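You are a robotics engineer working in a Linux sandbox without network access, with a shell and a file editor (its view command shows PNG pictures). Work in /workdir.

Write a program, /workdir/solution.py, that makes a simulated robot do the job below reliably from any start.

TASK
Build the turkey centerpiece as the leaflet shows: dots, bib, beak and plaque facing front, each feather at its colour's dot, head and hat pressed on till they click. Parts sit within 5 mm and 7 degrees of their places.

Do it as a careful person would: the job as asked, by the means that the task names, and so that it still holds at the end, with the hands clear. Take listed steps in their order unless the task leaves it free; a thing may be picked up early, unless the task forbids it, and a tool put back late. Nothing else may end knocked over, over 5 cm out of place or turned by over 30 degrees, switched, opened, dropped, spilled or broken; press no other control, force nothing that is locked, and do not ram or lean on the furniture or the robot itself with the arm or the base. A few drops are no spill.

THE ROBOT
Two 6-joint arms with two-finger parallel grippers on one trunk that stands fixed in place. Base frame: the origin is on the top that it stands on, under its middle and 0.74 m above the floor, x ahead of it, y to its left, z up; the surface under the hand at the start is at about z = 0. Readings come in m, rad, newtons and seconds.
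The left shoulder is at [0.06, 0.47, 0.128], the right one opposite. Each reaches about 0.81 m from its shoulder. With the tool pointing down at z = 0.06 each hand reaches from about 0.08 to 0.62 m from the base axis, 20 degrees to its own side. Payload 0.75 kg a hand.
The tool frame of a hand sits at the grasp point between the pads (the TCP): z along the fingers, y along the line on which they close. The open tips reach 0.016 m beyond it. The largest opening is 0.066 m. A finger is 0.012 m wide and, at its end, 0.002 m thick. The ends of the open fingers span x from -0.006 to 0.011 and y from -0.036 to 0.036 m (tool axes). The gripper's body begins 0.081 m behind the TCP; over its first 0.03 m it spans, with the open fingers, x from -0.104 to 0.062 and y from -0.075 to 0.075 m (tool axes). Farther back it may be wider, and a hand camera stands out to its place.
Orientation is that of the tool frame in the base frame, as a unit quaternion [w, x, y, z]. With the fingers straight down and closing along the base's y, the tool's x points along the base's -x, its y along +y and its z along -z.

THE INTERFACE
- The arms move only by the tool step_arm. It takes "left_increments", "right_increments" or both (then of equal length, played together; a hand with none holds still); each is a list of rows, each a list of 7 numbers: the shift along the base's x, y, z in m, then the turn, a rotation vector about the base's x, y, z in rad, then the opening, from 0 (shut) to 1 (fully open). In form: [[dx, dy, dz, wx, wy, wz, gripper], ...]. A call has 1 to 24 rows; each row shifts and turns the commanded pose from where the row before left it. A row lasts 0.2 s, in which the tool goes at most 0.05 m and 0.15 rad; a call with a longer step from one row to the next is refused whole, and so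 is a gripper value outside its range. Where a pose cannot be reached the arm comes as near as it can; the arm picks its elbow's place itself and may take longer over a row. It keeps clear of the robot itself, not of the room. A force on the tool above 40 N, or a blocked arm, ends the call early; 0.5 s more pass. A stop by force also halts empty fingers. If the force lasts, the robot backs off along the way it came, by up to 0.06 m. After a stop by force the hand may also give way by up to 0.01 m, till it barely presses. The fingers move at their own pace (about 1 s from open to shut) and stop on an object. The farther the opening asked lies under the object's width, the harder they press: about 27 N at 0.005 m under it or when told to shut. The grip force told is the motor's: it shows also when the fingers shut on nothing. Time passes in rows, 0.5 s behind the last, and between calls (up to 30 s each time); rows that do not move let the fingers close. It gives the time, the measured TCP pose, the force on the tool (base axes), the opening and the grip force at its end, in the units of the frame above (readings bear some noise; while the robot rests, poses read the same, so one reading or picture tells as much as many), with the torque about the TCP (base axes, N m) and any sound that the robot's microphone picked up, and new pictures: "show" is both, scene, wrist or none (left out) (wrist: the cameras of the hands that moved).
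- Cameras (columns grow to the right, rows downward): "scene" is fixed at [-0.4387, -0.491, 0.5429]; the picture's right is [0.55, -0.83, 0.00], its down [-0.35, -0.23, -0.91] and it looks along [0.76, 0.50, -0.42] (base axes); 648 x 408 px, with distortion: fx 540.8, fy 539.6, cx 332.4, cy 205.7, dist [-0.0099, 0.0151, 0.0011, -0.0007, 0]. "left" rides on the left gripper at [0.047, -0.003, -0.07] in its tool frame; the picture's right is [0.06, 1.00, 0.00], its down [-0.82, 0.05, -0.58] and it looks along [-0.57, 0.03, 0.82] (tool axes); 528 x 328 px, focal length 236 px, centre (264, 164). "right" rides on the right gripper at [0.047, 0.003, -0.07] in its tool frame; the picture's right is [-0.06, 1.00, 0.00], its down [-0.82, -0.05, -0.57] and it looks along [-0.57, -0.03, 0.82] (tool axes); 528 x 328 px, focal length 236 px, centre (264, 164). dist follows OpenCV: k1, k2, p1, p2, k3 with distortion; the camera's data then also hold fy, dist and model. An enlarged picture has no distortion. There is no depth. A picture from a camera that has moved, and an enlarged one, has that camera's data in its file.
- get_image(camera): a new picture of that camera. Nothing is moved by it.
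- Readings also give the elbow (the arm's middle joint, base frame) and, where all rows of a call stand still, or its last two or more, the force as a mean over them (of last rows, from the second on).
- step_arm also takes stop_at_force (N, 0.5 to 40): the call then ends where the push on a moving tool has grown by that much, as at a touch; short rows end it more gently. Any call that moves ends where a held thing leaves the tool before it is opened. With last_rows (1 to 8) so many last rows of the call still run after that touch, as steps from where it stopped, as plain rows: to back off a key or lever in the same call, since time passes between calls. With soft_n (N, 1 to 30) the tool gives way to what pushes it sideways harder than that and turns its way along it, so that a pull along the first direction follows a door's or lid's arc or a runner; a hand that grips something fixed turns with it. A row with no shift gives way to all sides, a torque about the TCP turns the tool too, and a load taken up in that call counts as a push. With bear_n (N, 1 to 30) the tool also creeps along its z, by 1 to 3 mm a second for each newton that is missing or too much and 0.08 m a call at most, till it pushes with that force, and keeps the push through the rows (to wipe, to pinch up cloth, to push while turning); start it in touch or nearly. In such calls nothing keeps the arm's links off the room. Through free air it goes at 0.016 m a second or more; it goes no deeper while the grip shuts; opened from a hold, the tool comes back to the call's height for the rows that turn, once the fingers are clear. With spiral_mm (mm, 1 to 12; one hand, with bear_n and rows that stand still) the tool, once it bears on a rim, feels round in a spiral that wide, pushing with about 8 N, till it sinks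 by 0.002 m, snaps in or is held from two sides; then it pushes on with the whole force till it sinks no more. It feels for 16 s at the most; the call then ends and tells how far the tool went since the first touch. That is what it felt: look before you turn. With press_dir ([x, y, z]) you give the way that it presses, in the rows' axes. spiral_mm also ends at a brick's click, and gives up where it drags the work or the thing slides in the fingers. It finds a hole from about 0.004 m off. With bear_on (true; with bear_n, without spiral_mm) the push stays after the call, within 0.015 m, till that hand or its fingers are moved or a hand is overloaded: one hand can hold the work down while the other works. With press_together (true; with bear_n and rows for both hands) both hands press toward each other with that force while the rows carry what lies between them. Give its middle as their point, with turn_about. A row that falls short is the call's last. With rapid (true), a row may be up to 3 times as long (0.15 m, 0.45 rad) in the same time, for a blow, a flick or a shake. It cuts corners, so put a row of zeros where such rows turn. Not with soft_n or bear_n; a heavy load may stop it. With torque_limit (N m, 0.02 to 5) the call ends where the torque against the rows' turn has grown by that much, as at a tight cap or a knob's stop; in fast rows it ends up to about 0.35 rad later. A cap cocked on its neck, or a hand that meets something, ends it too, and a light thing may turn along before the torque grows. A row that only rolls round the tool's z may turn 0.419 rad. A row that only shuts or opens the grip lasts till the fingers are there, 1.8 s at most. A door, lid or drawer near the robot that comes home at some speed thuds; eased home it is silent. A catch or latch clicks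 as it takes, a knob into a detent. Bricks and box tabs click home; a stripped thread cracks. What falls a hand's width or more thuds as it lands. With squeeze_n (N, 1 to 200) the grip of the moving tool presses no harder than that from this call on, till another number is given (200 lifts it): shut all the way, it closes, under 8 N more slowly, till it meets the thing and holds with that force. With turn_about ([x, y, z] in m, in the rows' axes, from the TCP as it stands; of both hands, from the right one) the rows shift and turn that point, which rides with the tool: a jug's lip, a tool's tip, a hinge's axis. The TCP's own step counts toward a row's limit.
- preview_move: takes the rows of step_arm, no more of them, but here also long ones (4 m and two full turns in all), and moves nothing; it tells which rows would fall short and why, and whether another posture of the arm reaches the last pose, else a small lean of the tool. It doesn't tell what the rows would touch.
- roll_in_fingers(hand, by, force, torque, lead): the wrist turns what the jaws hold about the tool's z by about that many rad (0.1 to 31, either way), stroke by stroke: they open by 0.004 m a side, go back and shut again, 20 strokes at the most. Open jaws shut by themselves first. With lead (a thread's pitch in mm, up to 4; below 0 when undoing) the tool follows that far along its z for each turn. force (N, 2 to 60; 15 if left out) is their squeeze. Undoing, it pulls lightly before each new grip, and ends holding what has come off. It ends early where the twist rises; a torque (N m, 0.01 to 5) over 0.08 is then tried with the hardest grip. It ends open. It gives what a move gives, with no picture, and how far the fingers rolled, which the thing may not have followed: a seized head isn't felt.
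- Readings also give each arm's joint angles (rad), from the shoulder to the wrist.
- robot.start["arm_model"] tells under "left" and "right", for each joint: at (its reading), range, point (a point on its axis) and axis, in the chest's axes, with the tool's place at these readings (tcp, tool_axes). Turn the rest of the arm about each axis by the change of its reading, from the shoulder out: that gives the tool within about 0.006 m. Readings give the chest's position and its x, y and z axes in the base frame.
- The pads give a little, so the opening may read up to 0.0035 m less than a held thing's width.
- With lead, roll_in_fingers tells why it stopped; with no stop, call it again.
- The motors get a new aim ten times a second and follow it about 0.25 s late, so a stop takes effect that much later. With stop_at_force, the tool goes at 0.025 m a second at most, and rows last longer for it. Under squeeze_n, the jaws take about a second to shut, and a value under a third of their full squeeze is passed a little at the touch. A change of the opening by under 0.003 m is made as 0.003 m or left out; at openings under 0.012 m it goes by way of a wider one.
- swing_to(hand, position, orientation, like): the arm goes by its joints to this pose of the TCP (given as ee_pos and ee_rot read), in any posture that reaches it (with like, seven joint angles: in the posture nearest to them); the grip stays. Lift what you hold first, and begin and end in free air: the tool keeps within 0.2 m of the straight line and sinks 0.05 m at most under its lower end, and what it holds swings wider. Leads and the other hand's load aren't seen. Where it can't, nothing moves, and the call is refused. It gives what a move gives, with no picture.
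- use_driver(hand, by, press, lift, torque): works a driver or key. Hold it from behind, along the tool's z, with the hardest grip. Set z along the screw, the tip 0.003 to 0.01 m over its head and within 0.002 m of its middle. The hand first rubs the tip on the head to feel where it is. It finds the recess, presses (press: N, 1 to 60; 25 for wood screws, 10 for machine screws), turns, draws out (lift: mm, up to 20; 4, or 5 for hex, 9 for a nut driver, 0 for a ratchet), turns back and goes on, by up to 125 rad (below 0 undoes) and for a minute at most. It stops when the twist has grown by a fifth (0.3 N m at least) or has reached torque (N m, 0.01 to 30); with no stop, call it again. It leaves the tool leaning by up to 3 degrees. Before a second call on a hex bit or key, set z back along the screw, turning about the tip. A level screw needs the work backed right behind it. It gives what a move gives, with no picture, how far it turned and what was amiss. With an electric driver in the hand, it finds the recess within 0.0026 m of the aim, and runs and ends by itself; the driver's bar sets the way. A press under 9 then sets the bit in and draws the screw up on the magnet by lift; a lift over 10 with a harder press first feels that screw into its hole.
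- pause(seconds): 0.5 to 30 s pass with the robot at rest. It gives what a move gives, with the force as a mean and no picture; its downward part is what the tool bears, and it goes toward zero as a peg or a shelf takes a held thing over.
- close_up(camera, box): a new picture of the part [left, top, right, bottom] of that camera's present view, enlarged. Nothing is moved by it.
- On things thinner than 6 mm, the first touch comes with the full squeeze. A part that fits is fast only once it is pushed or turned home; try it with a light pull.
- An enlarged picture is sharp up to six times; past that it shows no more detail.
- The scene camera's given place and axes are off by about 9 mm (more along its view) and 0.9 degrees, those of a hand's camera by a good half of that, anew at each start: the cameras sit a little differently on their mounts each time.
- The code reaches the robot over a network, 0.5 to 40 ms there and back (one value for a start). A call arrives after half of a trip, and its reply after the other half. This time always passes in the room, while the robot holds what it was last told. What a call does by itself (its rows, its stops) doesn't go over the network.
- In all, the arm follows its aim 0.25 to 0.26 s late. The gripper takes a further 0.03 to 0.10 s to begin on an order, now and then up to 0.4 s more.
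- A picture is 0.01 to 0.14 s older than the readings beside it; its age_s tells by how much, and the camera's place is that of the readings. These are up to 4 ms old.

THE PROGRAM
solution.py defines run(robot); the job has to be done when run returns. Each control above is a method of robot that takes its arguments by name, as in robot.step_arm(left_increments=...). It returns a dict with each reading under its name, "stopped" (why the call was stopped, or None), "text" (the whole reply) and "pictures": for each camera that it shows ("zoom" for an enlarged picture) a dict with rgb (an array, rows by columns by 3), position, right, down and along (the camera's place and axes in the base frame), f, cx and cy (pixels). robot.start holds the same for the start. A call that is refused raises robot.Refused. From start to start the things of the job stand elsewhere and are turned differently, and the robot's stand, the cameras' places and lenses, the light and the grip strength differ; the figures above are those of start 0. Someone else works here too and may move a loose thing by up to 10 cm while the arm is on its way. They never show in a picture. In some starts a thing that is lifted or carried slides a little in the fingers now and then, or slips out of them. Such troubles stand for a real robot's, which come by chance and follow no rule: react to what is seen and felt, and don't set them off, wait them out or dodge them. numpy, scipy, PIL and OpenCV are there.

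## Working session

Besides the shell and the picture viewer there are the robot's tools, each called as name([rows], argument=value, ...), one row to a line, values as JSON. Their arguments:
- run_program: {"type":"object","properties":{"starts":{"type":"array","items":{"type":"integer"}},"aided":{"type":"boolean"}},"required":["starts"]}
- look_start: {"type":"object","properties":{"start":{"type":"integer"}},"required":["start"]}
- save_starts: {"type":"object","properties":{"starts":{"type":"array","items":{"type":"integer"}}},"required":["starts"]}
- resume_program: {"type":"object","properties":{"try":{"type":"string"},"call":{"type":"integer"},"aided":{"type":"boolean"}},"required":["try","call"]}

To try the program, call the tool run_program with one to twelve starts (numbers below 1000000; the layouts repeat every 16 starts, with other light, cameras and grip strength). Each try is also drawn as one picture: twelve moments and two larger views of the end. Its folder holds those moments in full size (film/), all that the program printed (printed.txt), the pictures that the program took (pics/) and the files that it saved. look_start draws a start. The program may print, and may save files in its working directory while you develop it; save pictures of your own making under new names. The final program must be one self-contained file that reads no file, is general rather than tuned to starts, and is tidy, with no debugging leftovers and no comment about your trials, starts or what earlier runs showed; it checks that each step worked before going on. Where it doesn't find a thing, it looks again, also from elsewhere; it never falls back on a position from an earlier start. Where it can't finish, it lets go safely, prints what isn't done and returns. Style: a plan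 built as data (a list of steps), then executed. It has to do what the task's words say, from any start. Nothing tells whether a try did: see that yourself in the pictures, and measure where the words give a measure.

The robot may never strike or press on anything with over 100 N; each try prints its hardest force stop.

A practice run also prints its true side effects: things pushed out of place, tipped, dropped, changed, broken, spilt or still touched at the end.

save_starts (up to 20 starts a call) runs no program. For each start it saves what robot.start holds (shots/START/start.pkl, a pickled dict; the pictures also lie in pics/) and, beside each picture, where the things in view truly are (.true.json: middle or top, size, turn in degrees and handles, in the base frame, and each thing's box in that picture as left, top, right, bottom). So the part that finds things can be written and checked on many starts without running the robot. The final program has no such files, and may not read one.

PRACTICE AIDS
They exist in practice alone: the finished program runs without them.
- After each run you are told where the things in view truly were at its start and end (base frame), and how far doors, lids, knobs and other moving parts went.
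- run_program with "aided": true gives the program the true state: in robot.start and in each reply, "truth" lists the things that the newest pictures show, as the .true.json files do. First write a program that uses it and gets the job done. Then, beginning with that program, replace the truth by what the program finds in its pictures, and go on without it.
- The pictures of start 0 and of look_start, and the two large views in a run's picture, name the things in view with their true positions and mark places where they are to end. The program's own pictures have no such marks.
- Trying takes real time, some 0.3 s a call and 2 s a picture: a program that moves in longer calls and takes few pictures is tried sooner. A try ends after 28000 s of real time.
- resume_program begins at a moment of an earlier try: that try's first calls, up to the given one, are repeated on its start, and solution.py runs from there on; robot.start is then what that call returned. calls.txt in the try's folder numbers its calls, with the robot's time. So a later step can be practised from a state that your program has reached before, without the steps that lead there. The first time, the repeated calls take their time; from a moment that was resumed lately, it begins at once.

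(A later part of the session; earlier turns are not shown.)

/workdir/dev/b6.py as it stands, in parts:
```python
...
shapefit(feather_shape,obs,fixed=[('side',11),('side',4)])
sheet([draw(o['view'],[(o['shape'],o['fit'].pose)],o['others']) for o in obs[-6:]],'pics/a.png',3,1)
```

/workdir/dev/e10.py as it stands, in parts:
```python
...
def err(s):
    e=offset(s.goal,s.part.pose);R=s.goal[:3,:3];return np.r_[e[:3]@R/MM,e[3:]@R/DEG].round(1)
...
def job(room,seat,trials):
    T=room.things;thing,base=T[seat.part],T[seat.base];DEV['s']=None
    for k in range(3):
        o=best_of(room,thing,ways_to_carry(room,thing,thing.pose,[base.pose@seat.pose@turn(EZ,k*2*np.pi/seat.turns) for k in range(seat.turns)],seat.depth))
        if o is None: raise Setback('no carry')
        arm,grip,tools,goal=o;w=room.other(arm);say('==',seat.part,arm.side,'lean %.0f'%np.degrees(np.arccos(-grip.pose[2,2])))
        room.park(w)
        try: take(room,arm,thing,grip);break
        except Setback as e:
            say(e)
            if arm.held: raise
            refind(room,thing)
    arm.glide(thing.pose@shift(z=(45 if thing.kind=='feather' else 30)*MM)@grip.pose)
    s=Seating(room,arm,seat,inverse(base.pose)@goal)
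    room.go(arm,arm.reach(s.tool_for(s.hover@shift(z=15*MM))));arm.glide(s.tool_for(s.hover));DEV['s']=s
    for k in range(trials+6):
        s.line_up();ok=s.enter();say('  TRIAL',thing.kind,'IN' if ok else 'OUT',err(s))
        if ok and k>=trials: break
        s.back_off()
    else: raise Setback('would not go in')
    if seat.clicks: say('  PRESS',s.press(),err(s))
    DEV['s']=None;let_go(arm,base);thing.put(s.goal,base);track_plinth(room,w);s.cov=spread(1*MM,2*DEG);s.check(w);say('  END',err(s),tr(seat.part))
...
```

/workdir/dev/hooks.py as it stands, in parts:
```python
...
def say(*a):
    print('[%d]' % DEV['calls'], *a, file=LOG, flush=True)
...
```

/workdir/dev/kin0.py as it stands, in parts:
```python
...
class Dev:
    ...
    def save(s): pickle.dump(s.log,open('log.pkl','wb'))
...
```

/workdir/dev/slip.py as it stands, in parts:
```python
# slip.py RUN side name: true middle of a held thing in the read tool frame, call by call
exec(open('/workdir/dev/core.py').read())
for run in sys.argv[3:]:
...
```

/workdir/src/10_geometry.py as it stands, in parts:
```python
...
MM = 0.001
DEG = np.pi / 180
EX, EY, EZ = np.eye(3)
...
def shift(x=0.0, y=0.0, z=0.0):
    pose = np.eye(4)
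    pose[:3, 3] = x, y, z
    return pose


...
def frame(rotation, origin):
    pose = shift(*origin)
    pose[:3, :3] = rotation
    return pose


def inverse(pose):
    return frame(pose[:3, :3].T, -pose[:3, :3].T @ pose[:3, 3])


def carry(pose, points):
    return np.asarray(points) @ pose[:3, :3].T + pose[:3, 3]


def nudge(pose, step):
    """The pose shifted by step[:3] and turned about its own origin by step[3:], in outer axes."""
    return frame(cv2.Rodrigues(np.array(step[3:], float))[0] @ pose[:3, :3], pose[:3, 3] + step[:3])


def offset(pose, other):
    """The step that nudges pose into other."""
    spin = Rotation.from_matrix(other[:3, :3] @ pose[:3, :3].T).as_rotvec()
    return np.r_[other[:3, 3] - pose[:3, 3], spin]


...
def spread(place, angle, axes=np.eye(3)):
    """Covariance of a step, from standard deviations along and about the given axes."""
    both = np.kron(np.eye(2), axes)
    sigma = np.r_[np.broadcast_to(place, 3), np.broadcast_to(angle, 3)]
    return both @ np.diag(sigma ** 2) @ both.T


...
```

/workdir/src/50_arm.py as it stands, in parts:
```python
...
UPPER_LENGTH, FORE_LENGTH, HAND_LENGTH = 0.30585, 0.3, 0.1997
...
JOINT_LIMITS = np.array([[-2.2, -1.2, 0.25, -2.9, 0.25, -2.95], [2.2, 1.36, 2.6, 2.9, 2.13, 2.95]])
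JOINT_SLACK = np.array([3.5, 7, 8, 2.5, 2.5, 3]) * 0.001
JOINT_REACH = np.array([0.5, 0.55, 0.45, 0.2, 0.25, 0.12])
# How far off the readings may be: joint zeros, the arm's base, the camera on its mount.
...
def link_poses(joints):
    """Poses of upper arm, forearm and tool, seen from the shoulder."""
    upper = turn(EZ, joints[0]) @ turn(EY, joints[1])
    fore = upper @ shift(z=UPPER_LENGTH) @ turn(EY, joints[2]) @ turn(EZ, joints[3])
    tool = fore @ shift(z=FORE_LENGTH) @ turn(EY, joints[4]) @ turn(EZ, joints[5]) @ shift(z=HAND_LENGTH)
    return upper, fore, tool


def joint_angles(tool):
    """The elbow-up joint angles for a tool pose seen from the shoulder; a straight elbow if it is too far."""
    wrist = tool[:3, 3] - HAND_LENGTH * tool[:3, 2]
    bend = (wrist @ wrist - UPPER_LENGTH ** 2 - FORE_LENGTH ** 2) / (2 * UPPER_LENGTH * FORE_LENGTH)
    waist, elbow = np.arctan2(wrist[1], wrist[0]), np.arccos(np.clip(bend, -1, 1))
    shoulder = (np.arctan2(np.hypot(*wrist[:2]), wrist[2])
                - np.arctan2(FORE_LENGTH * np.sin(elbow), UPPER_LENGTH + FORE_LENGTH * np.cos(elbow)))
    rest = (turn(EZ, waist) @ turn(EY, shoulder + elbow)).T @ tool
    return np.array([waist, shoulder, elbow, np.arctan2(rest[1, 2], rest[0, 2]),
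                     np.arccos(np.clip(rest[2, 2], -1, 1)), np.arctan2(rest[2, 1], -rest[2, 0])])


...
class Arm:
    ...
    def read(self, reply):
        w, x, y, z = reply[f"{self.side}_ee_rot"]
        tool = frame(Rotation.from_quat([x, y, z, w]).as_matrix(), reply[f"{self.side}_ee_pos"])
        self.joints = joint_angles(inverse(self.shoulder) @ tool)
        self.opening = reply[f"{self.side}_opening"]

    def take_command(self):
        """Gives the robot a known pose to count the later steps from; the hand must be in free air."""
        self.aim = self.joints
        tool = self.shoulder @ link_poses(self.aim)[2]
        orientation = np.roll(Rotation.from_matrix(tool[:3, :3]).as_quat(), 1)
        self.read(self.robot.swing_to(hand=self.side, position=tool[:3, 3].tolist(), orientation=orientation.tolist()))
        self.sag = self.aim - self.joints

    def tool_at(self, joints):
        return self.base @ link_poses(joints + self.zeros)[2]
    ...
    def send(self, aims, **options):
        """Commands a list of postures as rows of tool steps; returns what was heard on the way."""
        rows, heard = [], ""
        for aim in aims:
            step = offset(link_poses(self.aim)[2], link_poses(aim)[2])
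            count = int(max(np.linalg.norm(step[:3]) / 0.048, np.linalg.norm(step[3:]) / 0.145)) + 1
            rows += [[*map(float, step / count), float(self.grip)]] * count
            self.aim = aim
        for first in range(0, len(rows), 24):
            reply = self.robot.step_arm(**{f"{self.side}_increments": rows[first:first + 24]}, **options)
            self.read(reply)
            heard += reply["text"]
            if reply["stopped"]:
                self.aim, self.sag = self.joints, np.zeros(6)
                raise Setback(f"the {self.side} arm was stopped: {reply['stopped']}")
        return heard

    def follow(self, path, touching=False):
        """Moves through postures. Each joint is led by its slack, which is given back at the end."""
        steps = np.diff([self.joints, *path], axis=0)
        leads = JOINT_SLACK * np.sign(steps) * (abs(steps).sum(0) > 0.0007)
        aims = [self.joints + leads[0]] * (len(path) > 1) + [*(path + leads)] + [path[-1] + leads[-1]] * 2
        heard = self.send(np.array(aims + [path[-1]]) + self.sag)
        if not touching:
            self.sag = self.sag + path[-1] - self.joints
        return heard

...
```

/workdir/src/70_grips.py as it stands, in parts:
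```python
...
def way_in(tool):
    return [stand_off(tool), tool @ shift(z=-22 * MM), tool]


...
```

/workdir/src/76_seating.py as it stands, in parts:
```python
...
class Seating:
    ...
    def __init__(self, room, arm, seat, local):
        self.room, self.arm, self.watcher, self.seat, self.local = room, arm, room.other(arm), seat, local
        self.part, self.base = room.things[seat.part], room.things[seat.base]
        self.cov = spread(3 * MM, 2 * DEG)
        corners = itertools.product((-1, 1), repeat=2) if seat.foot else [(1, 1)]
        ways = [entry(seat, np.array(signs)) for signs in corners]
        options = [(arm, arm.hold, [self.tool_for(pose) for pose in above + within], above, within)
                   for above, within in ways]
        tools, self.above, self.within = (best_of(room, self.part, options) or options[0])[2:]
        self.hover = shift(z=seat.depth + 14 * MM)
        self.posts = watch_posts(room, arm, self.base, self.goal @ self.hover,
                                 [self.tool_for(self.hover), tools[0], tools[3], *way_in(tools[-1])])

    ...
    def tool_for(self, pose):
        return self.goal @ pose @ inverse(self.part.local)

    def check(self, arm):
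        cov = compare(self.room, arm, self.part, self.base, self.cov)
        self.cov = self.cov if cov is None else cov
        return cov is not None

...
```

```bash
cd /workdir && grep -v "cmp [lr] .* sd" runs/016_start0/dev.txt | sed -n 6,28p | cut -c1-110; grep -m1 -h cmp runs/016_start*/dev.txt | cut -c1-80; grep -h TRIAL runs/016_start{5,8}/dev.txt | cut -c1-100
```

```text
[87] == fan right lean 20
[112]     glide z 21.1 miss [-1.7 -0.8 -5.4] [-0.3  0.2 -0.4] F [ 5.  4. -2.] op 18.0 
[113]     glide z 22.9 miss [-1.5  2.1  0.4] [0.1 0.5 0.1] F [ 3.  2. -3.] op 18.0 
[114]     glide z 19.2 miss [ 1.6 -1.7  0.7] [-0.3 -0.5  0. ] F [ 1.  0. -3.] op 18.0 
[115]     glide z 13.9 miss [0.8 1.2 3.4] [ 0.8 -0.3 -0.2] F [-2. -1. -4.] op 18.0 
[116]     glide z 10.2 miss [-0.1  1.   8.2] [ 1.  -0.5  0.4] F [-9. -9. -3.] op 18.0 
[116]   TRIAL fan OUT [-2.1 -1.  10.2  1.  -0.5  0.4]
[117]     glide z 27.5 miss [-0.4  2.5  2.5] [ 0.6 -0.1  0.5] F [ 9. 11.  0.] op 18.0 
[118]     glide z 32.3 miss [-0.3  0.4  7.3] [ 0.9 -0.3  0.2] F [-7. -7. -3.] op 18.0 
[127]     glide z 16.2 miss [  0.9  -0.3 -10.3] [-0.7  0.6 -0.2] F [12. 10. -1.] op 18.0 
[128]     glide z 24.7 miss [-2.   0.4  2.2] [-0.  -0.   0.5] F [ 4.  3. -2.] op 18.0 
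[129]     glide z 17.9 miss [ 1.5  0.8 -0.6] [ 0.1 -0.3 -0. ] F [ 7.  6. -2.] op 18.0 
[130]     glide z 15.0 miss [1.8 1.2 4.5] [ 0.4 -0.4 -0.4] F [ 1.  1. -3.] op 18.0 
[130]   TRIAL fan OUT [-0.3 -1.1 15.  14.3 -2.4 -0.2]
[131]     glide z 26.7 miss [0.3 1.8 1.7] [0.4 0.1 0. ] F [ 9.  9. -2.] op 18.0 
[132]     glide z 34.8 miss [-0.3 -1.3  9.8] [ 0.5 -0.3  0.1] F [-6. -7. -2.] op 18.0 
[141]     glide z 16.7 miss [ 0.6 -0.6 -9.8] [-0.6  0.7 -0.5] F [ 8.  5. -1.] op 18.0 
[142]     glide z 23.2 miss [-0.6  0.5  0.7] [ 0.1 -0.1  0.3] F [ 3.  3. -2.] op 18.0 
[143]     glide z 18.3 miss [ 0.4  0.2 -0.2] [-0.1  0.  -0. ] F [ 5.  4. -2.] op 18.0 
[144]     glide z 15.0 miss [1.9 2.  4.5] [ 0.5 -0.5 -0.2] F [ 8.  7. -2.] op 18.0 
[144]   TRIAL fan OUT [-0.2 -0.3 15.  14.5 -2.5  0.1]
[145]     glide z 27.1 miss [1.7 0.1 2.1] [ 0.2 -0.3 -0. ] F [ 6.  4. -2.] op 18.0 
[146]     glide z 34.0 miss [0.6 0.5 9. ] [ 0.6 -0.5  0.1] F [-8. -9. -3.] op 18.0 
[107]   cmp l [0.77 1.55 0.87] [ 0.66  0.32 -0.5 ] sd [0.37 1.04 0.75]
[106]   cmp l [ 1.31  2.08 -3.08] [ 0.17 -0.33  0.57] sd [1.25 0.76 0.88]
[104]   cmp l [ 3.02  1.16 -7.23] [ 0.66 -1.02 -0.29] sd [0.37 1.06 0.75]
[114]   TRIAL fan OUT [ 0.3 -0.2 15.5 14.4 -2.5 -0.1]
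[128]   TRIAL fan OUT [-1.3 -1.5 10.7  0.4 -0.4  0.3]
[142]   TRIAL fan OUT [ 1.1 -3.5 12.6  0.5 -0.7  0.2]
[155]   TRIAL fan OUT [-0.8 -0.2 17.8 14.9 -3.1  0.4]
[169]   TRIAL fan OUT [-0.8 -1.4 11.   0.3 -0.5  0.5]
[183]   TRIAL fan OUT [-1.1 -0.4  9.5  0.5 -0.4  0.2]
[197]   TRIAL fan OUT [-1.5 -2.1 11.2  0.4 -0.5  0.1]
[210]   TRIAL fan OUT [ 0.7  0.  15.1 14.3 -2.6  0. ]
[113]   TRIAL fan OUT [-1.7 -1.2 11.9  0.8 -0.3  0. ]
[127]   TRIAL fan OUT [-0.9 -0.1 15.2 14.7 -2.4  0.1]
[141]   TRIAL fan OUT [-0.7 -0.7 11.8  0.6 -0.7  0.2]
[155]   TRIAL fan OUT [-1.4 -0.9 11.2  0.7 -0.4 -0.1]
[169]   TRIAL fan OUT [-0.8 -1.2 16.5 14.4 -2.5  0. ]
[182]   TRIAL fan OUT [-1.1  0.5 15.4 14.6 -2.5  0.2]
[196]   TRIAL fan OUT [-1.  -0.3 15.5 14.8 -2.5  0.3]
[211]   TRIAL fan OUT [-0.8 -0.4 10.2  0.6 -0.8 -0. ]
```

```bash
cd /workdir && cat > dev/moves.py <<'E'
import pickle,sys,numpy as np
M=pickle.load(open(f'runs/{sys.argv[1]}/moves.pkl','rb'));I=lambda x:(x*1000).round().astype(int)
for m in M:
    if m['side']==sys.argv[2] and int(sys.argv[3])<=m['call']<=int(sys.argv[4]): print(m['call'],len(m['path']),'T' if m['touching'] else ' ','moved',I(m['q']-m['q0']),'need',I(m['sag']+m['path'][-1]-m['q']),'q',m['q'].round(2))
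E
python3 dev/moves.py 016_start0 right 0 132 | cut -c1-130 | awk 'NR<8 || NR>18'
```

```text
3 5   moved [   2 -197  -25    2   13   -3] need [ -2 -23  25  -2 -13   3] q [0.97 0.61 0.49 0.   1.87 0.96]
12 9   moved [   3 -179  319  321 -118 1087] need [ -1 -15 -16   0   3   2] q [0.97 0.44 0.8  0.32 1.75 2.04]
19 29   moved [-1226  -643   644  -319  -253 -2044] need [  3  -8 -10  -1   3   2] q [-0.25 -0.21  1.44  0.    1.5  -0.  ]
45 26   moved [ 1025   652  -648   125   375 -1357] need [  0 -10  -9  -2  -4  -7] q [ 0.77  0.45  0.8   0.13  1.88 -1.36]
48 11   moved [  69  122   17  643   56 2007] need [  0 -16 -10   5  -7  -2] q [0.84 0.57 0.81 0.77 1.93 0.65]
50 9   moved [-200    6  -86  184 -437 1614] need [ -1 -18 -16   8   2   7] q [0.64 0.57 0.73 0.95 1.49 2.26]
53 24   moved [ 1057  -365   355 -1222  -357   452] need [  1 -14 -10  -3  -4   3] q [ 1.7   0.21  1.08 -0.27  1.14  2.72]
99 1   moved [-1 -1  8  9 -4  0] need [ -4 -13  -5  -6  -3  -1] q [ 0.64  0.6   1.41 -0.33  1.31  2.14]
101 4   moved [ -1 -34 -31   5  72 -21] need [ -3 -18 -20  -6   7  -5] q [ 0.64  0.56  1.38 -0.32  1.38  2.12]
103 34   moved [  674   433  -873    49   -10 -1426] need [ -1 -21 -10  -4  -1   6] q [ 1.31  1.    0.51 -0.28  1.37  0.69]
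104 3   moved [  1   2  62  -5 -57  27] need [  0 -29  -6   0  -3   3] q [ 1.32  1.    0.57 -0.28  1.31  0.72]
112 5   moved [ -67 -146  304  154 -346  -22] need [ -3 -31 -20   6   6  -9] q [ 1.25  0.85  0.88 -0.13  0.97  0.7 ]
113 1   moved [ -2 -17  24  14  -8 -14] need [ -4 -36  -6  -3  -7  -4] q [ 1.25  0.83  0.9  -0.11  0.96  0.68]
114 1   moved [ -2 -28  65 -21 -45   9] need [ -4 -33 -10   7  -3  -7] q [ 1.24  0.81  0.96 -0.13  0.91  0.69]
115 6 T moved [ -4 -37  85  15 -57   2] need [ -2 -26 -16   0   7  -6] q [ 1.24  0.77  1.05 -0.12  0.86  0.69]
116 16 T moved [  75  185 -352 -165  361   38] need [ -2  -7 -33   0  14  -2] q [ 1.32  0.95  0.7  -0.28  1.22  0.73]
117 4 T moved [  0 -12 -35  12  34 -20] need [ -4 -26 -16  -1   7   1] q [ 1.32  0.94  0.66 -0.27  1.25  0.71]
118 1   moved [ -1  26 -65  -5  54  -2] need [ -1 -10 -30  -1  10  -3] q [ 1.31  0.97  0.6  -0.28  1.31  0.71]
127 5   moved [ -70 -105  269  162 -332  -37] need [ -2 -35 -15   4   3  -8] q [ 1.25  0.86  0.87 -0.11  0.97  0.67]
128 2   moved [  1 -52  68   6 -34 -11] need [ -3 -29 -20   1   2   0] q [ 1.25  0.81  0.93 -0.11  0.94  0.66]
129 1   moved [ -3 -10  42  -6 -36  11] need [ -3 -32 -18   3   8  -2] q [ 1.24  0.8   0.98 -0.11  0.9   0.67]
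130 6 T moved [ -1 -38  78  -4 -43  12] need [ -4 -28 -12   7   7 -12] q [ 1.24  0.76  1.05 -0.12  0.86  0.69]
131 3 T moved [ -1  -7 -27  12  31  -8] need [ -2 -33 -10  -7   5   3] q [ 1.24  0.76  1.03 -0.11  0.89  0.68]
132 5   moved [  74  196 -410 -169  412   21] need [  0 -10 -25  -2   5   4] q [ 1.31  0.95  0.62 -0.28  1.3   0.7 ]
```

```bash
cd /workdir && cat > dev/frict.py <<'E'
exec(open('/workdir/dev/core.py').read())
def load(q):
    up,fo,to=link_poses(q);y=up[:3,1];w=carry(fo,[0,0,FORE_LENGTH])
    A=[(np.zeros(3),EZ),(np.zeros(3),y),(fo[:3,3],y),(fo[:3,3],fo[:3,2]),(w,fo[:3,1]),(w,to[:3,2])]
    pts=[(5,carry(to,[-.01,0,-.12]),1),(3,carry(fo,[0,0,.15]),1),(1,carry(up,[0,0,.2]),1)]
    return np.array([sum(m*np.cross(p-o,EZ)@a for k,p,m in pts if j<=k) for j,(o,a) in enumerate(A)])
SL=np.array([3.5,7,8,2.5,2.5,3])*.001
import matplotlib;matplotlib.use('Agg');import matplotlib.pyplot as plt
fig,ax=plt.subplots(2,3,figsize=(16,9));ax=ax.ravel()
for run in sys.argv[1:]:
  for side in('left','right'):
    M=[m for m in pickle.load(open(f'runs/{run}/moves.pkl','rb')) if m['side']==side and not m['touching'] and m['call']>6]
    out=[]
    for j in range(6):
        X=[];Y=[];B=[]
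        for m in M:
            P=np.r_[[m['q0']],m['path']];s=np.sign(P[-1,j]-P[-2,j]);mv=(m['q'][j]-P[max(-5,-len(P)),j])*s
            if mv<.006: continue
            t=load(m['q'])[j];X.append([1,t,s,s*abs(t)]);Y.append((m['sag'][j]+P[-1,j]+SL[j]*s-m['q'][j])*1000);B.append(abs(P[-1,j]-P[-2,j]))
        X,Y=np.array(X),np.array(Y);c=np.linalg.solve(X.T@X+np.eye(4)*.01,X.T@Y);out.append('%s %.1f'%(c.round(0).astype(int),(Y-X@c).std()))
        for s,mk in((1,'^'),(-1,'v')): k=X[:,2]==s;ax[j].scatter(X[k,1] if j else np.array(B)[k],Y[k],marker=mk,c='r' if s>0 else 'b',s=10+np.array(B)[k]*600,alpha=.5)
    print(run,side,*out,sep=' | ')
plt.tight_layout();plt.savefig('pics/a.png',dpi=80)
E
python3 dev/frict.py 016_start{0,5,8}
```

```text
Traceback (most recent call last):
  File "/workdir/dev/frict.py", line 8, in <module>
    import matplotlib;matplotlib.use('Agg');import matplotlib.pyplot as plt
    ^^^^^^^^^^^^^^^^^
ModuleNotFoundError: No module named 'matplotlib'
```

```bash
cd /workdir && python3 - <<'E'
s=open('dev/frict.py').read()
s=s.replace("import matplotlib;matplotlib.use('Agg');import matplotlib.pyplot as plt\nfig,ax=plt.subplots(2,3,figsize=(16,9));ax=ax.ravel()","IM=np.full((700,1500,3),255,np.uint8);XS=[14000,250,600,3000,2000,20000]\nfor j in range(6): cv2.line(IM,(j%3*500,j//3*350+175),(j%3*500+480,j//3*350+175),(0,0,0));cv2.line(IM,(j%3*500+350,j//3*350),(j%3*500+350,j//3*350+340),(0,0,0))")
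s=s.replace("""for s,mk in((1,'^'),(-1,'v')): k=X[:,2]==s;ax[j].scatter(X[k,1] if j else np.array(B)[k],Y[k],marker=mk,c='r' if s>0 else 'b',s=10+np.array(B)[k]*600,alpha=.5)""","""for x,y,b in zip(X,Y,B): cv2.circle(IM,(int(j%3*500+350+(x[1]*XS[j] if j else -b*4000)),int(j//3*350+175-y*(3 if j in(1,2) else 8))),int(2+min(b,.06)*60),(255,0,0) if x[2]>0 else (0,0,255),1)""")
s=s.replace("plt.tight_layout();plt.savefig('pics/a.png',dpi=80)","Image.fromarray(IM).save('pics/a.png')")
open('dev/frict.py','w').write(s)
E
python3 dev/frict.py 016_start{0,5,8}
```

```text
016_start0 | left | [2 0 4 0] 3.4 | [-2 20  6  4] 3.3 | [  0  23  14 -16] 4.5 | [-2 51  2 29] 3.4 | [ 1 14  1 59] 3.4 | [ 1  9  3 -2] 4.7
016_start0 | right | [0 0 3 0] 2.9 | [-2 19 -1 15] 3.0 | [ 9 52  8  3] 6.0 | [ 1 79  2 19] 3.1 | [ 1  8  2 12] 4.7 | [ 0  1  4 -5] 4.1
016_start5 | left | [3 0 5 0] 4.2 | [-4 14  4  9] 2.1 | [-28 -43  11  -7] 3.8 | [-3 71  2 12] 7.0 | [ -1  89   4 -22] 4.8 | [ 5 40  3 -2] 6.8
016_start5 | right | [-2  0  4  0] 1.9 | [-3 23  2 13] 3.4 | [19 59  5  8] 5.8 | [ 1 49  3 20] 3.7 | [-2 16  2 -5] 4.1 | [-2 -1  6 -4] 5.2
016_start8 | left | [2 0 7 0] 3.7 | [-3 20  3 10] 2.3 | [ 3 25  6  4] 4.6 | [-2 74  2 30] 3.0 | [ 1 22  2  6] 3.3 | [  2 -10   3  -9] 5.2
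016_start8 | right | [2 0 3 0] 2.0 | [ 6 38  4 10] 4.7 | [-21 -58  -7  27] 11.3 | [-3 38  2 13] 3.7 | [-13  31   2   9] 9.5 | [5 2 3 5] 3.9
```

View /workdir/pics/a.png

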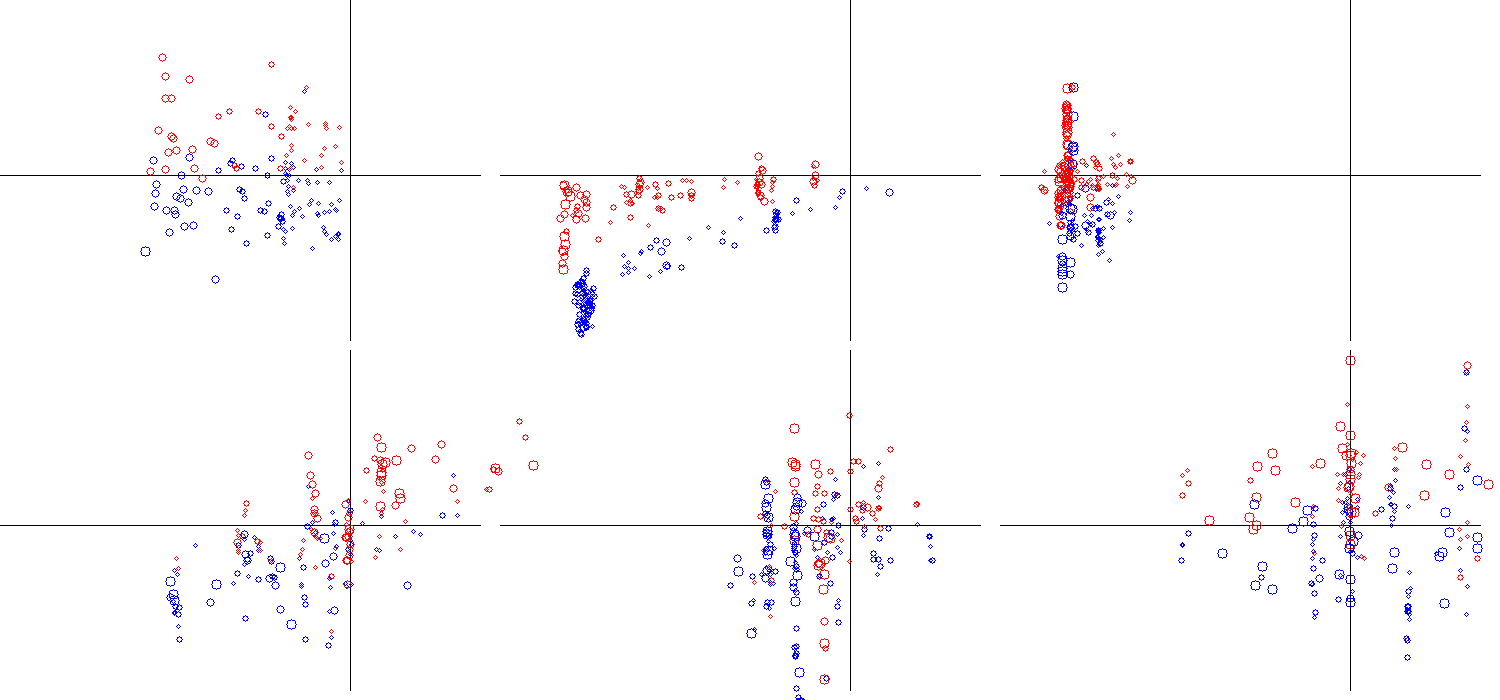

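```bash
cd /workdir && cat > dev/stiff.py <<'E'
exec(open('/workdir/dev/core.py').read())
exec('def load'+open('dev/frict.py').read().split('def load')[1].split('SL=')[0])
def jac(q):
    T=link_poses(q)[2];return np.array([offset(T,link_poses(q+d)[2]) for d in np.eye(6)*1e-6]).T/1e-6
def series(run,side):
    L,_=pickle.load(open(f'runs/{run}/log.pkl','rb'));sh=shift(.06,.47 if side=='left' else -.47,.128);cmd=None;out=[]
    P=lambda p,o:inverse(sh)@frame(Rotation.from_quat(np.roll(o,-1)).as_matrix(),p)
    for i,(name,a,r) in enumerate(L):
        if name=='swing_to' and a['hand']==side: cmd=P(a['position'],a['orientation'])
        rows=a.get(side+'_increments')
        if rows is None or cmd is None: continue
        for row in rows: cmd=nudge(cmd,np.array(row[:6]))
        q=joint_angles(P(r[side+'_ee_pos'],r[side+'_ee_rot']))
        out.append((i+1,q,joint_angles(cmd)-q,jac(q).T@np.r_[r[side+'_ft_force'],r[side+'_torque']],load(q)))
    return out
if __name__=='__main__':
  IM=np.full((700,1500,3),255,np.uint8)
  for run in sys.argv[1:]:
    for side in('left','right'):
        D=series(run,side);o=[]
        for j in range(6):
            X=np.array([[1,d[2][j],d[4][j]] for d in D]);Y=np.array([d[3][j] for d in D]);c=np.linalg.lstsq(X,Y,rcond=None)[0];o.append('K %.0f g %.1f res %.2f/%.2f'%(c[1],c[2],(Y-X@c).std(),Y.std()))
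            for x,y in zip(X,Y): cv2.circle(IM,(int(j%3*500+250+x[1]*5000),int(j//3*350+175-y*[60,40,60,300,300,300][j])),2,(255,0,0) if side=='left' else (0,0,255),1)
        print(run,side,*o,sep=' | ')
  Image.fromarray(IM).save('pics/a.png')
E
python3 dev/stiff.py 016_start{0,5}
```

```text
016_start0 | left | K -51 g 0.0 res 0.56/0.60 | K -38 g 0.2 res 0.37/0.45 | K -148 g 15.7 res 0.88/1.27 | K -21 g 0.7 res 0.27/0.29 | K 0 g 11.8 res 0.72/0.78 | K -9 g 0.8 res 0.05/0.07
016_start0 | right | K -28 g 0.0 res 0.45/0.45 | K 9 g -1.5 res 0.74/0.83 | K -99 g 16.2 res 1.75/1.90 | K 1 g -4.1 res 0.15/0.17 | K -41 g 21.6 res 1.34/1.42 | K -6 g 5.8 res 0.06/0.07
016_start5 | left | K -22 g 0.0 res 0.44/0.45 | K 24 g 0.0 res 0.42/0.44 | K -166 g 0.1 res 1.07/1.48 | K -6 g -0.0 res 0.21/0.22 | K -38 g 18.1 res 0.82/0.88 | K -5 g 9.7 res 0.09/0.11
016_start5 | right | K -39 g 0.0 res 0.40/0.41 | K 29 g -2.2 res 0.74/0.85 | K -162 g 21.0 res 1.84/2.11 | K -7 g 0.0 res 0.14/0.14 | K -77 g 24.8 res 1.49/1.57 | K -6 g 5.6 res 0.05/0.07
```

```bash
cd /workdir && cat > dev/stiff2.py <<'E'
exec(open('dev/stiff.py').read().split("if __name__")[0])
for run in sys.argv[1:]:
    L,_=pickle.load(open(f'runs/{run}/log.pkl','rb'))
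    for side in('left','right'):
        D=series(run,side);F=np.array([L[d[0]-1][2][side+'_ft_force'] for d in D]);Y=np.ravel(F)
        for mode in('full','pos','pos3'):
            X=[]
            for d in D:
                J=jac(d[1]);M={'full':lambda:np.linalg.pinv(J.T)[:3],'pos':lambda:np.linalg.pinv(J[:3].T),'pos3':lambda:np.c_[np.linalg.pinv(J[:3,:3].T),np.zeros((3,3))]}[mode]()
                X.append(np.c_[M*d[2],M*d[4],M])
            X=np.vstack(X);c=np.linalg.solve(X.T@X+np.eye(18)*1e-6,X.T@Y);print(run,side,mode,'K',c[:6].round(),'g',c[6:12].round(1),'res',(Y-X@c).reshape(-1,3).std(0),'of',F.std(0))
E
python3 dev/stiff2.py 016_start0 | cut -c1-200
```

```text
016_start0 left full K [-37. -86. -86.  67.  35.  -0.] g [  0.    1.6   9.5 -10.    0.7   8.5] res [1.94 1.81 1.33] of [3.28 2.32 2.25]
016_start0 left pos K [ -73.  -76. -243. -104. -111.    0.] g [ 0.   0.7 15.9 10.3 12.8  0. ] res [1.82 1.78 1.5 ] of [3.28 2.32 2.25]
016_start0 left pos3 K [ -48.  -52. -111.    0.    0.    0.] g [ 0.   0.7 12.4  0.   0.   0. ] res [2.14 1.89 1.73] of [3.28 2.32 2.25]
016_start0 right full K [ -25. -187.    1.  -12.   65.    7.] g [  0.    3.5  -6.7 -24.9 -15.5  -1.1] res [1.56 3.96 2.32] of [2.83 7.19 2.3 ]
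016_start0 right pos K [ -35. -147. -266.  -81. -321.    0.] g [  0.    3.   11.1 -11.9  11.9  -0. ] res [1.85 4.73 2.71] of [2.83 7.19 2.3 ]
016_start0 right pos3 K [ -36. -179.  -12.    0.    0.    0.] g [0.  3.  4.9 0.  0.  0. ] res [1.78 4.81 3.35] of [2.83 7.19 2.3 ]
```

```bash
cd /workdir && cat > dev/frict2.py <<'E'
exec(open('dev/stiff.py').read().split("if __name__")[0])
SL=np.array([3.5,7,8,2.5,2.5,3])*.001
def data(run,side):
    out=[]
    for m in pickle.load(open(f'runs/{run}/moves.pkl','rb')):
        if m['side']!=side or m['touching'] or m['call']<7: continue
        P=np.r_[[m['q0']],m['path']];s=np.sign(P[-1]-P[-2]);mv=(m['q']-P[max(-5,-len(P))])*s
        Ji=np.linalg.inv(jac(m['q']));cov=Ji@spread(.5*MM,.003)@Ji.T+np.diag((.0015+(mv<.006)*.05)**2)
        out.append((load(m['q']),s,m['sag']+P[-1]+SL*s-m['q'],np.linalg.cholesky(np.linalg.inv(cov)).T,m['held'],m['q'],(mv[:3]>.006).all()))
    return out
def solve(D):
    A=[];B=[]
    for t,s,y,W,h,q,ok in D:
        X=np.c_[np.diag(t),np.diag(s),np.diag(s*abs(t)),np.diag(t*(h=='fan'))];A.append(W@X);B.append(W@y)
    A=np.vstack(A);B=np.concatenate(B);R=np.diag(1/np.r_[[.1]*6,[.01]*6,[.03]*6,[.02]*6]**2);c=np.linalg.solve(A.T@A+R,A.T@B)
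    E=np.array([jac(d[5])[:3]@np.linalg.solve(d[3],r) for d,r in zip(D,(B-A@c).reshape(-1,6)) if d[6]])
    return c.reshape(4,6)*1000,(B-A@c).std(),E.std(0)/MM
ALL=[]
for run in sys.argv[1:]:
    for side in('left','right'):
        D=data(run,side);ALL+=D;c,r,E=solve(D);print(run,side,len(D),'g',c[0,1:5].round(),'a',c[1].round(1),'b',c[2,1:5].round(),'fan',c[3,1:5].round(),'%.2f'%r,E)
print(*solve(ALL))
E
python3 dev/frict2.py 016_start{0,5,8} | cut -c1-200
```

```text
016_start0 left 37 g [ 24.  24.  96. -11.] a [ 2.5  3.5 13.9  1.4  0.9  3.3] b [  8. -16.   2.  13.] fan [0. 0. 0. 0.] 0.97 [0.87 0.76 1.29]
016_start0 right 53 g [20. 24. 88. 30.] a [2.7 2.5 3.4 1.2 0.4 4. ] b [11. 10. 29. 10.] fan [  2.   7.  -7. -17.] 0.84 [1.08 0.69 0.98]
016_start5 left 34 g [20. 22. 79. 89.] a [3.8 3.  6.1 1.4 3.  2.7] b [ 10.   3.  21. -44.] fan [0. 0. 0. 0.] 1.05 [0.67 0.84 1.03]
016_start5 right 50 g [25. 19. 75. 50.] a [4.1 2.1 7.4 2.1 1.4 5.8] b [12.  2.  1. -0.] fan [0. 2. 0. 7.] 0.90 [0.74 0.72 0.75]
016_start8 left 32 g [ 23.  21. 133.  37.] a [5.9 2.3 5.2 2.7 1.8 3.7] b [12.  6. -2. 13.] fan [0. 0. 0. 0.] 0.86 [0.91 0.75 0.82]
016_start8 right 54 g [ 25.  11. 120. 227.] a [3.3 3.2 0.2 2.3 2.6 2.1] b [12. 17. -2. 29.] fan [ 2. -9.  3. 69.] 1.13 [0.82 0.83 1.17]
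[[  0.    22.53  21.24 104.07  64.    39.62]
 [  3.58   2.35   6.11   1.66   1.63   3.68]
 [  0.    11.6    3.25  14.39   0.11   0.2 ]
 [  0.     2.39  -3.76  -9.42  54.28  -3.13]] 1.0899367996148113 [1.14 0.93 1.16]
```

```bash
cd /workdir && python3 - <<'E'
s=open('src/50_arm.py').read()
s=s.replace("JOINT_SLACK = np.array([3.5, 7, 8, 2.5, 2.5, 3]) * 0.001\n","""# How far a joint trails its command: by friction, by more friction under load, and by the load itself.
JOINT_SLACK, LOAD_SLACK, LOAD_DROOP = 0.001 * np.array([[3.6, 2.4, 6, 1.6, 1.6, 3.6], [0, 11.6, 3.3, 14, 0, 0],
                                                        [0, 23, 21, 100, 60, 0]])
""")
s=s.replace('''def joint_angles(tool):''','''def gravity_loads(joints):
    """The weight of the arm on each joint, as the summed levers of the links that it bears."""
    upper, fore, tool = link_poses(joints)
    elbow, wrist = fore[:3, 3], carry(fore, FORE_LENGTH * EZ)
    masses = carry(tool, [-0.01, 0, -0.12]), carry(fore, 0.15 * EZ), carry(upper, 0.2 * EZ)
    hinges = (0, upper[:3, 1], 3), (elbow, upper[:3, 1], 2), (elbow, fore[:3, 2], 1), (wrist, fore[:3, 1], 1)
    levers = [np.cross(np.sum(np.subtract(masses[:count], point), 0), EZ) @ axis for point, axis, count in hinges]
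    return np.array([0, *levers, 0])


def joint_angles(tool):''')
s=s.replace('''        self.sag = self.aim - self.joints

''','''        self.sag = np.zeros(6)

''')
s=s.replace('''        steps = np.diff([self.joints, *path], axis=0)
        leads = JOINT_SLACK * np.sign(steps) * (abs(steps).sum(0) > 0.0007)
        aims = [self.joints + leads[0]] * (len(path) > 1) + [*(path + leads)] + [path[-1] + leads[-1]] * 2
        heard = self.send(np.array(aims + [path[-1]]) + self.sag)
        if not touching:
            self.sag = self.sag + path[-1] - self.joints
        return heard''','''        stops = np.array([self.joints, *path, path[-1], path[-1]])
        steps = np.diff(stops[:-2], axis=0)
        ways = np.sign([steps[0], *steps, steps[-1], 0 * steps[-1]]) * (abs(steps).sum(0) > 0.0007)
        loads = np.array([gravity_loads(joints) for joints in stops])
        heard = self.send(stops + ways * (JOINT_SLACK + LOAD_SLACK * abs(loads)) + LOAD_DROOP * loads + self.sag)
        if not touching:
            self.sag = self.sag + (path[-1] - self.joints) / 2
        return heard''')
open('src/50_arm.py','w').write(s)
s=open('src/76_seating.py').read()
s=s.replace("self.hover = shift(z=seat.depth + 14 * MM)","self.hover = self.above.pop(0)")
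s=s.replace("[self.tool_for(self.hover), tools[0], tools[3], *way_in(tools[-1])]","[tools[0], tools[3], *way_in(tools[-1])]")
open('src/76_seating.py','w').write(s)
s=open('dev/e10.py').read()
s=s.replace("""or '')
    return h""","""or '')
        if k.get('touching') and s.seat.foot and s.height<s.seat.depth+8*MM:
            keep=s.cov,s.part.local;s.cov=spread(1.5*MM,1*DEG);s.check(s.watcher);say('      seen',err(s));s.cov,s.part.local=keep
    return h""")
s=s.replace("for k in range(trials+6)","for k in range(trials+3)")
open('dev/e10.py','w').write(s)
E
./build.sh dev/hooks.py dev/prep.py dev/e10.py && timeout 550 python3 dev/fake.py 0; tail -1 /tmp/fake/dev.txt | cut -c1-150
```

```text
[578] cpu 20 s, wall 20 s
```

run_program(starts=[0,8], aided=true)

```text
start 0: the program ran to its end; ended at 690 s after 315 calls; force stops 0; side effects: tk purple is still touched; picture: runs/017_start0/film.png
truly, at the start (base frame, m): turkey plinth middle [0.206, 0.073, 0.016], turned 35.0 degrees; tail fan middle [0.428, -0.274, 0.041], turned -85.0 degrees; purple feather middle [0.451, 0.388, 0.066], turned -106.0 degrees; red feather middle [0.356, 0.384, 0.066], turned -106.0 degrees; orange feather middle [0.391, 0.503, 0.066], turned -106.0 degrees; yellow feather middle [0.434, 0.329, 0.066], turned -106.0 degrees; green feather middle [0.339, 0.324, 0.066], turned -106.0 degrees; teal feather middle [0.469, 0.448, 0.066], turned -106.0 degrees; pink feather middle [0.373, 0.443, 0.066], turned -106.0 degrees; turkey body middle [0.488, -0.025, 0.045], turned -89.0 degrees; thanks plaque middle [0.203, -0.305, 0.018], turned 108.0 degrees; turkey head middle [0.321, -0.241, 0.021], turned -143.0 degrees; pilgrim hat middle [0.455, -0.403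, 0.014], turned 169.0 degrees; feather holder middle [0.408, 0.401, 0.013], turned -106.0 degrees; turkey leaflet middle [0.682, 0.276, 0.133], turned -99.0 degrees
truly, at the end (base frame, m): turkey plinth middle [0.296, 0.045, 0.016], turned 32.0 degrees; tail fan middle [0.267, 0.093, 0.062], turned 32.0 degrees; purple feather middle [0.454, 0.39, 0.111], turned -106.0 degrees; red feather middle [0.208, 0.058, 0.115], turned -148.0 degrees; orange feather middle [0.235, 0.073, 0.133], turned -148.0 degrees; yellow feather middle [0.269, 0.094, 0.14], turned 32.0 degrees; green feather middle [0.299, 0.113, 0.133], turned 32.0 degrees; teal feather middle [0.469, 0.448, 0.066], turned -106.0 degrees; pink feather middle [0.373, 0.443, 0.066], turned -106.0 degrees; turkey body middle [0.488, -0.025, 0.045], turned -89.0 degrees; thanks plaque middle [0.203, -0.305, 0.018], turned 108.0 degrees; turkey head middle [0.321, -0.241, 0.021], turned -143.0 degrees; pilgrim hat middle [0.455, -0.403, 0.014], turned 169.0 degrees; feather holder middle [0.408, 0.401, 0.013], turned -106.0 degrees; turkey leaflet middle [0.682, 0.276, 0.133], turned -99.0 degrees
SETBACK there is no clear way for the left arm

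start 8: the program ran to its end; ended at 1117 s after 539 calls; force stops 0; side effects: tk head is still touched; picture: runs/017_start8/film.png
truly, at the start (base frame, m): turkey plinth middle [0.262, 0.149, 0.016], turned 2.0 degrees; tail fan middle [0.365, -0.26, 0.041], turned -80.0 degrees; purple feather middle [0.396, 0.469, 0.066], turned -61.0 degrees; red feather middle [0.332, 0.398, 0.066], turned -61.0 degrees; orange feather middle [0.272, 0.507, 0.066], turned -61.0 degrees; yellow feather middle [0.425, 0.414, 0.066], turned -61.0 degrees; green feather middle [0.362, 0.344, 0.066], turned -61.0 degrees; teal feather middle [0.366, 0.523, 0.066], turned -61.0 degrees; pink feather middle [0.302, 0.452, 0.066], turned -61.0 degrees; turkey body middle [0.49, -0.011, 0.045], turned -4.0 degrees; thanks plaque middle [0.178, -0.153, 0.018], turned -54.0 degrees; turkey head middle [0.267, -0.194, 0.021], turned -114.0 degrees; pilgrim hat middle [0.165, -0.368, 0.014], turned -115.0 degrees; feather holder middle [0.356, 0.447, 0.013], turned -61.0 degrees; turkey leaflet middle [0.626, 0.44, 0.133], turned -78.0 degrees
truly, at the end (base frame, m): turkey plinth middle [0.304, 0.043, 0.016], turned 31.0 degrees; tail fan middle [0.275, 0.091, 0.062], turned 31.0 degrees; purple feather middle [0.197, 0.045, 0.087], turned -149.0 degrees; red feather middle [0.217, 0.056, 0.115], turned -149.0 degrees; orange feather middle [0.243, 0.072, 0.133], turned -149.0 degrees; yellow feather middle [0.273, 0.09, 0.14], turned 31.0 degrees; green feather middle [0.307, 0.11, 0.133], turned 31.0 degrees; teal feather middle [0.334, 0.126, 0.115], turned 31.0 degrees; pink feather middle [0.354, 0.138, 0.087], turned 31.0 degrees; turkey body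 middle [0.312, 0.032, 0.085], turned 32.0 degrees; thanks plaque middle [0.178, -0.153, 0.018], turned -54.0 degrees; turkey head middle [0.311, 0.034, 0.148], turned 32.0 degrees; pilgrim hat middle [0.165, -0.368, 0.014], turned -115.0 degrees; feather holder middle [0.356, 0.447, 0.013], turned -61.0 degrees
SETBACK would not go in
```

```bash
cd /workdir && grep -v "cmp [lr] .* sd" runs/017_start8/dev.txt | sed -n 6,26p | cut -c1-100; grep -h "TRIAL\|END\|==" runs/017_start{0,8}/dev.txt | cut -c1-140
```

```text
[83] == fan right lean 20
[105]     glide z 21.3 miss [-0.4 -0.2 -1.2] [-0.2 -0.2  0.1] F [ 4.  5. -0.] op 17.8 
[106]     glide z 17.1 miss [-0.6  0.7 -1.4] [ 0.   0.1 -0.1] F [ 7.  8. -1.] op 17.8 
[107]     glide z 14.2 miss [1.5 1.9 3.7] [ 0.5 -0.2  0. ] F [ 3.  3. -1.] op 17.8 
[108]       seen [-0.3  0.6 13.5 14.2 -2.4  0.6]
[109]     glide z 4.4 miss [0.8 0.8 2.4] [ 0.4 -0.   0. ] F [6. 5. 0.] op 17.8 
[110]       seen [-0.3  0.3  3.8 -0.   0.8 -0.5]
[111]     glide z 1.8 miss [0.6 0.6 3.3] [ 0.2 -0.2  0.1] F [4. 5. 3.] op 17.8 
[112]       seen [-0.2 -0.   1.1 -0.3 -0.3 -0.6]
[112]   TRIAL fan IN [-1.4 -1.4  1.8  0.2 -0.2  0.1]
[113]     glide z 27.1 miss [-0.5  0.8  0.6] [ 0.3  0.  -0. ] F [ 5.  4. -1.] op 17.8 
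[114]     glide z 26.2 miss [ 1.5 -0.9 -0.3] [ 0.  -0.1 -0.1] F [ 4.  4. -1.] op 17.8 
[121]     glide z 22.4 miss [ 0.3 -0.6 -0.1] [ 0.1  0.  -0. ] F [ 4.  2. -2.] op 17.8 
[122]     glide z 18.7 miss [ 0.4 -0.3  0.2] [-0.  -0.  -0.2] F [8. 6. 0.] op 17.8 
[123]     glide z 14.1 miss [1.4 1.7 3.6] [ 0.3 -0.3 -0.1] F [7. 5. 0.] op 17.8 
[124]       seen [-0.9 -0.6 13.6 14.4 -2.2 -0.1]
[125]     glide z 5.0 miss [0.5 0.6 3. ] [ 0.2 -0.4  0. ] F [-5. -5. -3.] op 17.8 
[126]       seen [-1.3 -1.   4.4  0.3 -0.1  0. ]
[127]     glide z 1.4 miss [0.2 0.3 2.9] [ 0.4 -0.1 -0. ] F [ 0. -1. -4.] op 17.8 
[128]       seen [-1.5 -1.1  0.6  0.4  0.3 -0.1]
[128]   TRIAL fan IN [-1.8 -1.7  1.4  0.4 -0.1 -0. ]
[87] == fan right lean 20
[118]   TRIAL fan IN [-0.9 -0.8  0.8  0.3 -0.3 -0.1]
[135]   TRIAL fan IN [-2.6 -1.6 -0.6  0.2 -0.1  0.2]
[148]   TRIAL fan OUT [-1.3 -1.6 15.8 14.4 -2.3 -0.1]
[165]   TRIAL fan IN [-2.8 -0.4  1.3  0.1 -0.3  0.2]
[170]   END [-0.3 -0.1  0.4 -0.   0.1 -0.2] fan c [0.266, 0.093, 0.062] yaw 32.0 tilt 0 z [0.021, 0.103]
[170] == yellow feather left lean 0
[198]   TRIAL feather IN [-0.4 -0.8  1.7 -0.1  0.1 -0.1]
[203]   END [-0.  -0.2  0.6 -0.2  1.7  0.1] yellow feather c [0.268, 0.094, 0.141] yaw 32.0 tilt 2 z [0.08, 0.201]
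[203] == green feather left lean 0
[231]   TRIAL feather IN [ 0.1 -1.8  1.9 -0.4  0.2 -0. ]
[236]   END [-0.  -0.5  0.8 -0.6  1.7  0.2] green feather c [0.299, 0.112, 0.133] yaw 32.0 tilt 23 z [0.072, 0.195]
[236] == orange feather left lean 0
[263]   TRIAL feather IN [ 0.   1.6  1.9  0.2 -0.  -0.1]
[268]   END [ 0.1  0.3  0.3 -0.1  2.6 -1.4] orange feather c [0.235, 0.073, 0.133] yaw -148.0 tilt 23 z [0.072, 0.195]
[268] == red feather left lean 10
[297]   TRIAL feather IN [-0.1 -0.1  1.5  0.4 -0.2  0.2]
[302]   END [ 0.1  0.1  0.3  0.4  2.7 -1.1] red feather c [0.208, 0.058, 0.115] yaw -148.0 tilt 43 z [0.06, 0.169]
[302] == purple feather left lean 30
[83] == fan right lean 20
[112]   TRIAL fan IN [-1.4 -1.4  1.8  0.2 -0.2  0.1]
[128]   TRIAL fan IN [-1.8 -1.7  1.4  0.4 -0.1 -0. ]
[142]   TRIAL fan OUT [-1.5 -1.8  6.2  0.2  0.  -0.1]
[157]   TRIAL fan OUT [-1.4 -1.2  6.2  0.3 -0.2  0. ]
[174]   TRIAL fan IN [-1.6 -0.6  2.2  0.4 -0.3  0.3]
[179]   END [-0.2  0.5  0.1  0.2  0.3 -1. ] fan c [0.275, 0.091, 0.062] yaw 31.0 tilt 0 z [0.021, 0.103]
[179] == yellow feather left lean 0
[209]   TRIAL feather IN [-0.4 -2.   1.2 -0.2  0.   0.1]
[214]   END [-0.4 -0.2  0.4  0.1 -1.4  0.5] yellow feather c [0.273, 0.09, 0.141] yaw 31.0 tilt 1 z [0.081, 0.2]
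[214] == green feather left lean 0
[239]   TRIAL feather IN [-0.1 -1.2  2.2 -0.2  0.1 -0.1]
[244]   END [ 0.1  0.   0.9 -1.2  1.1 -0.1] green feather c [0.307, 0.111, 0.133] yaw 31.0 tilt 23 z [0.072, 0.195]
[244] == orange feather left lean 0
[269]   TRIAL feather IN [-0.7  1.5  1.   0.4  0.3 -0. ]
[274]   END [-0.5  0.   0.9 -1.5  2.2  0.1] orange feather c [0.243, 0.071, 0.133] yaw -149.0 tilt 23 z [0.072, 0.195]
[274] == red feather left lean 10
[298]   TRIAL feather IN [ 0.8 -0.3  1.5  0.3  0.3  0.1]
[303]   END [-0.2 -0.6  0.4  0.4  1.8  0.6] red feather c [0.216, 0.057, 0.115] yaw -149.0 tilt 43 z [0.06, 0.169]
[303] == purple feather left lean 30
[331]   TRIAL feather OUT [-0.5  0.7  2.9  0.7 -0.2  0.4]
[344]   TRIAL feather IN [ 0.6  1.2  1.6  0.  -0.2  0.2]
[349]   END [-0.8  0.1  0.7  1.2  2.8  0.1] purple feather c [0.197, 0.045, 0.087] yaw -149.0 tilt 63 z [0.045, 0.128]
[349] == teal feather left lean 0
[374]   TRIAL feather IN [ 1.2 -0.5  0.9 -0.5 -0.  -0.1]
[379]   END [-0.3 -0.4  1.  -0.8  1.8  0.2] teal feather c [0.334, 0.126, 0.115] yaw 31.0 tilt 43 z [0.06, 0.169]
[379] == pink feather left lean 20
[406]   TRIAL feather IN [-1.1 -0.9  1.3 -0.3  0.1 -0. ]
[411]   END [-0.3  0.2  1.   0.4  2.2  1.8] pink feather c [0.354, 0.138, 0.087] yaw 31.0 tilt 63 z [0.046, 0.128]
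[411] == body right lean 20
[446]   TRIAL body IN [-0.3 -0.5  2.   0.5 -0.6 -0.3]
[463]   TRIAL body IN [-1.3 -0.3  1.9  0.5 -0.6  0.3]
[481]   TRIAL body IN [-1.4 -1.3  2.1  0.3 -0.4  0.2]
[486]   END [ 1.4 -0.5  0.6 -0.3  0.1 -0.7] body c [0.305, 0.042, 0.066] yaw 31.0 tilt 0 z [0.021, 0.112]
[486] == head right lean 20
[512]   TRIAL head OUT [ 1.9  0.6  7.9  0.6 -0.5 -0. ]
[524]   TRIAL head OUT [ 2.1  2.2  9.6  0.7 -0.9  0.1]
[536]   TRIAL head OUT [-1.9  8.9  9.2  1.1 -0.8  0.5]
```

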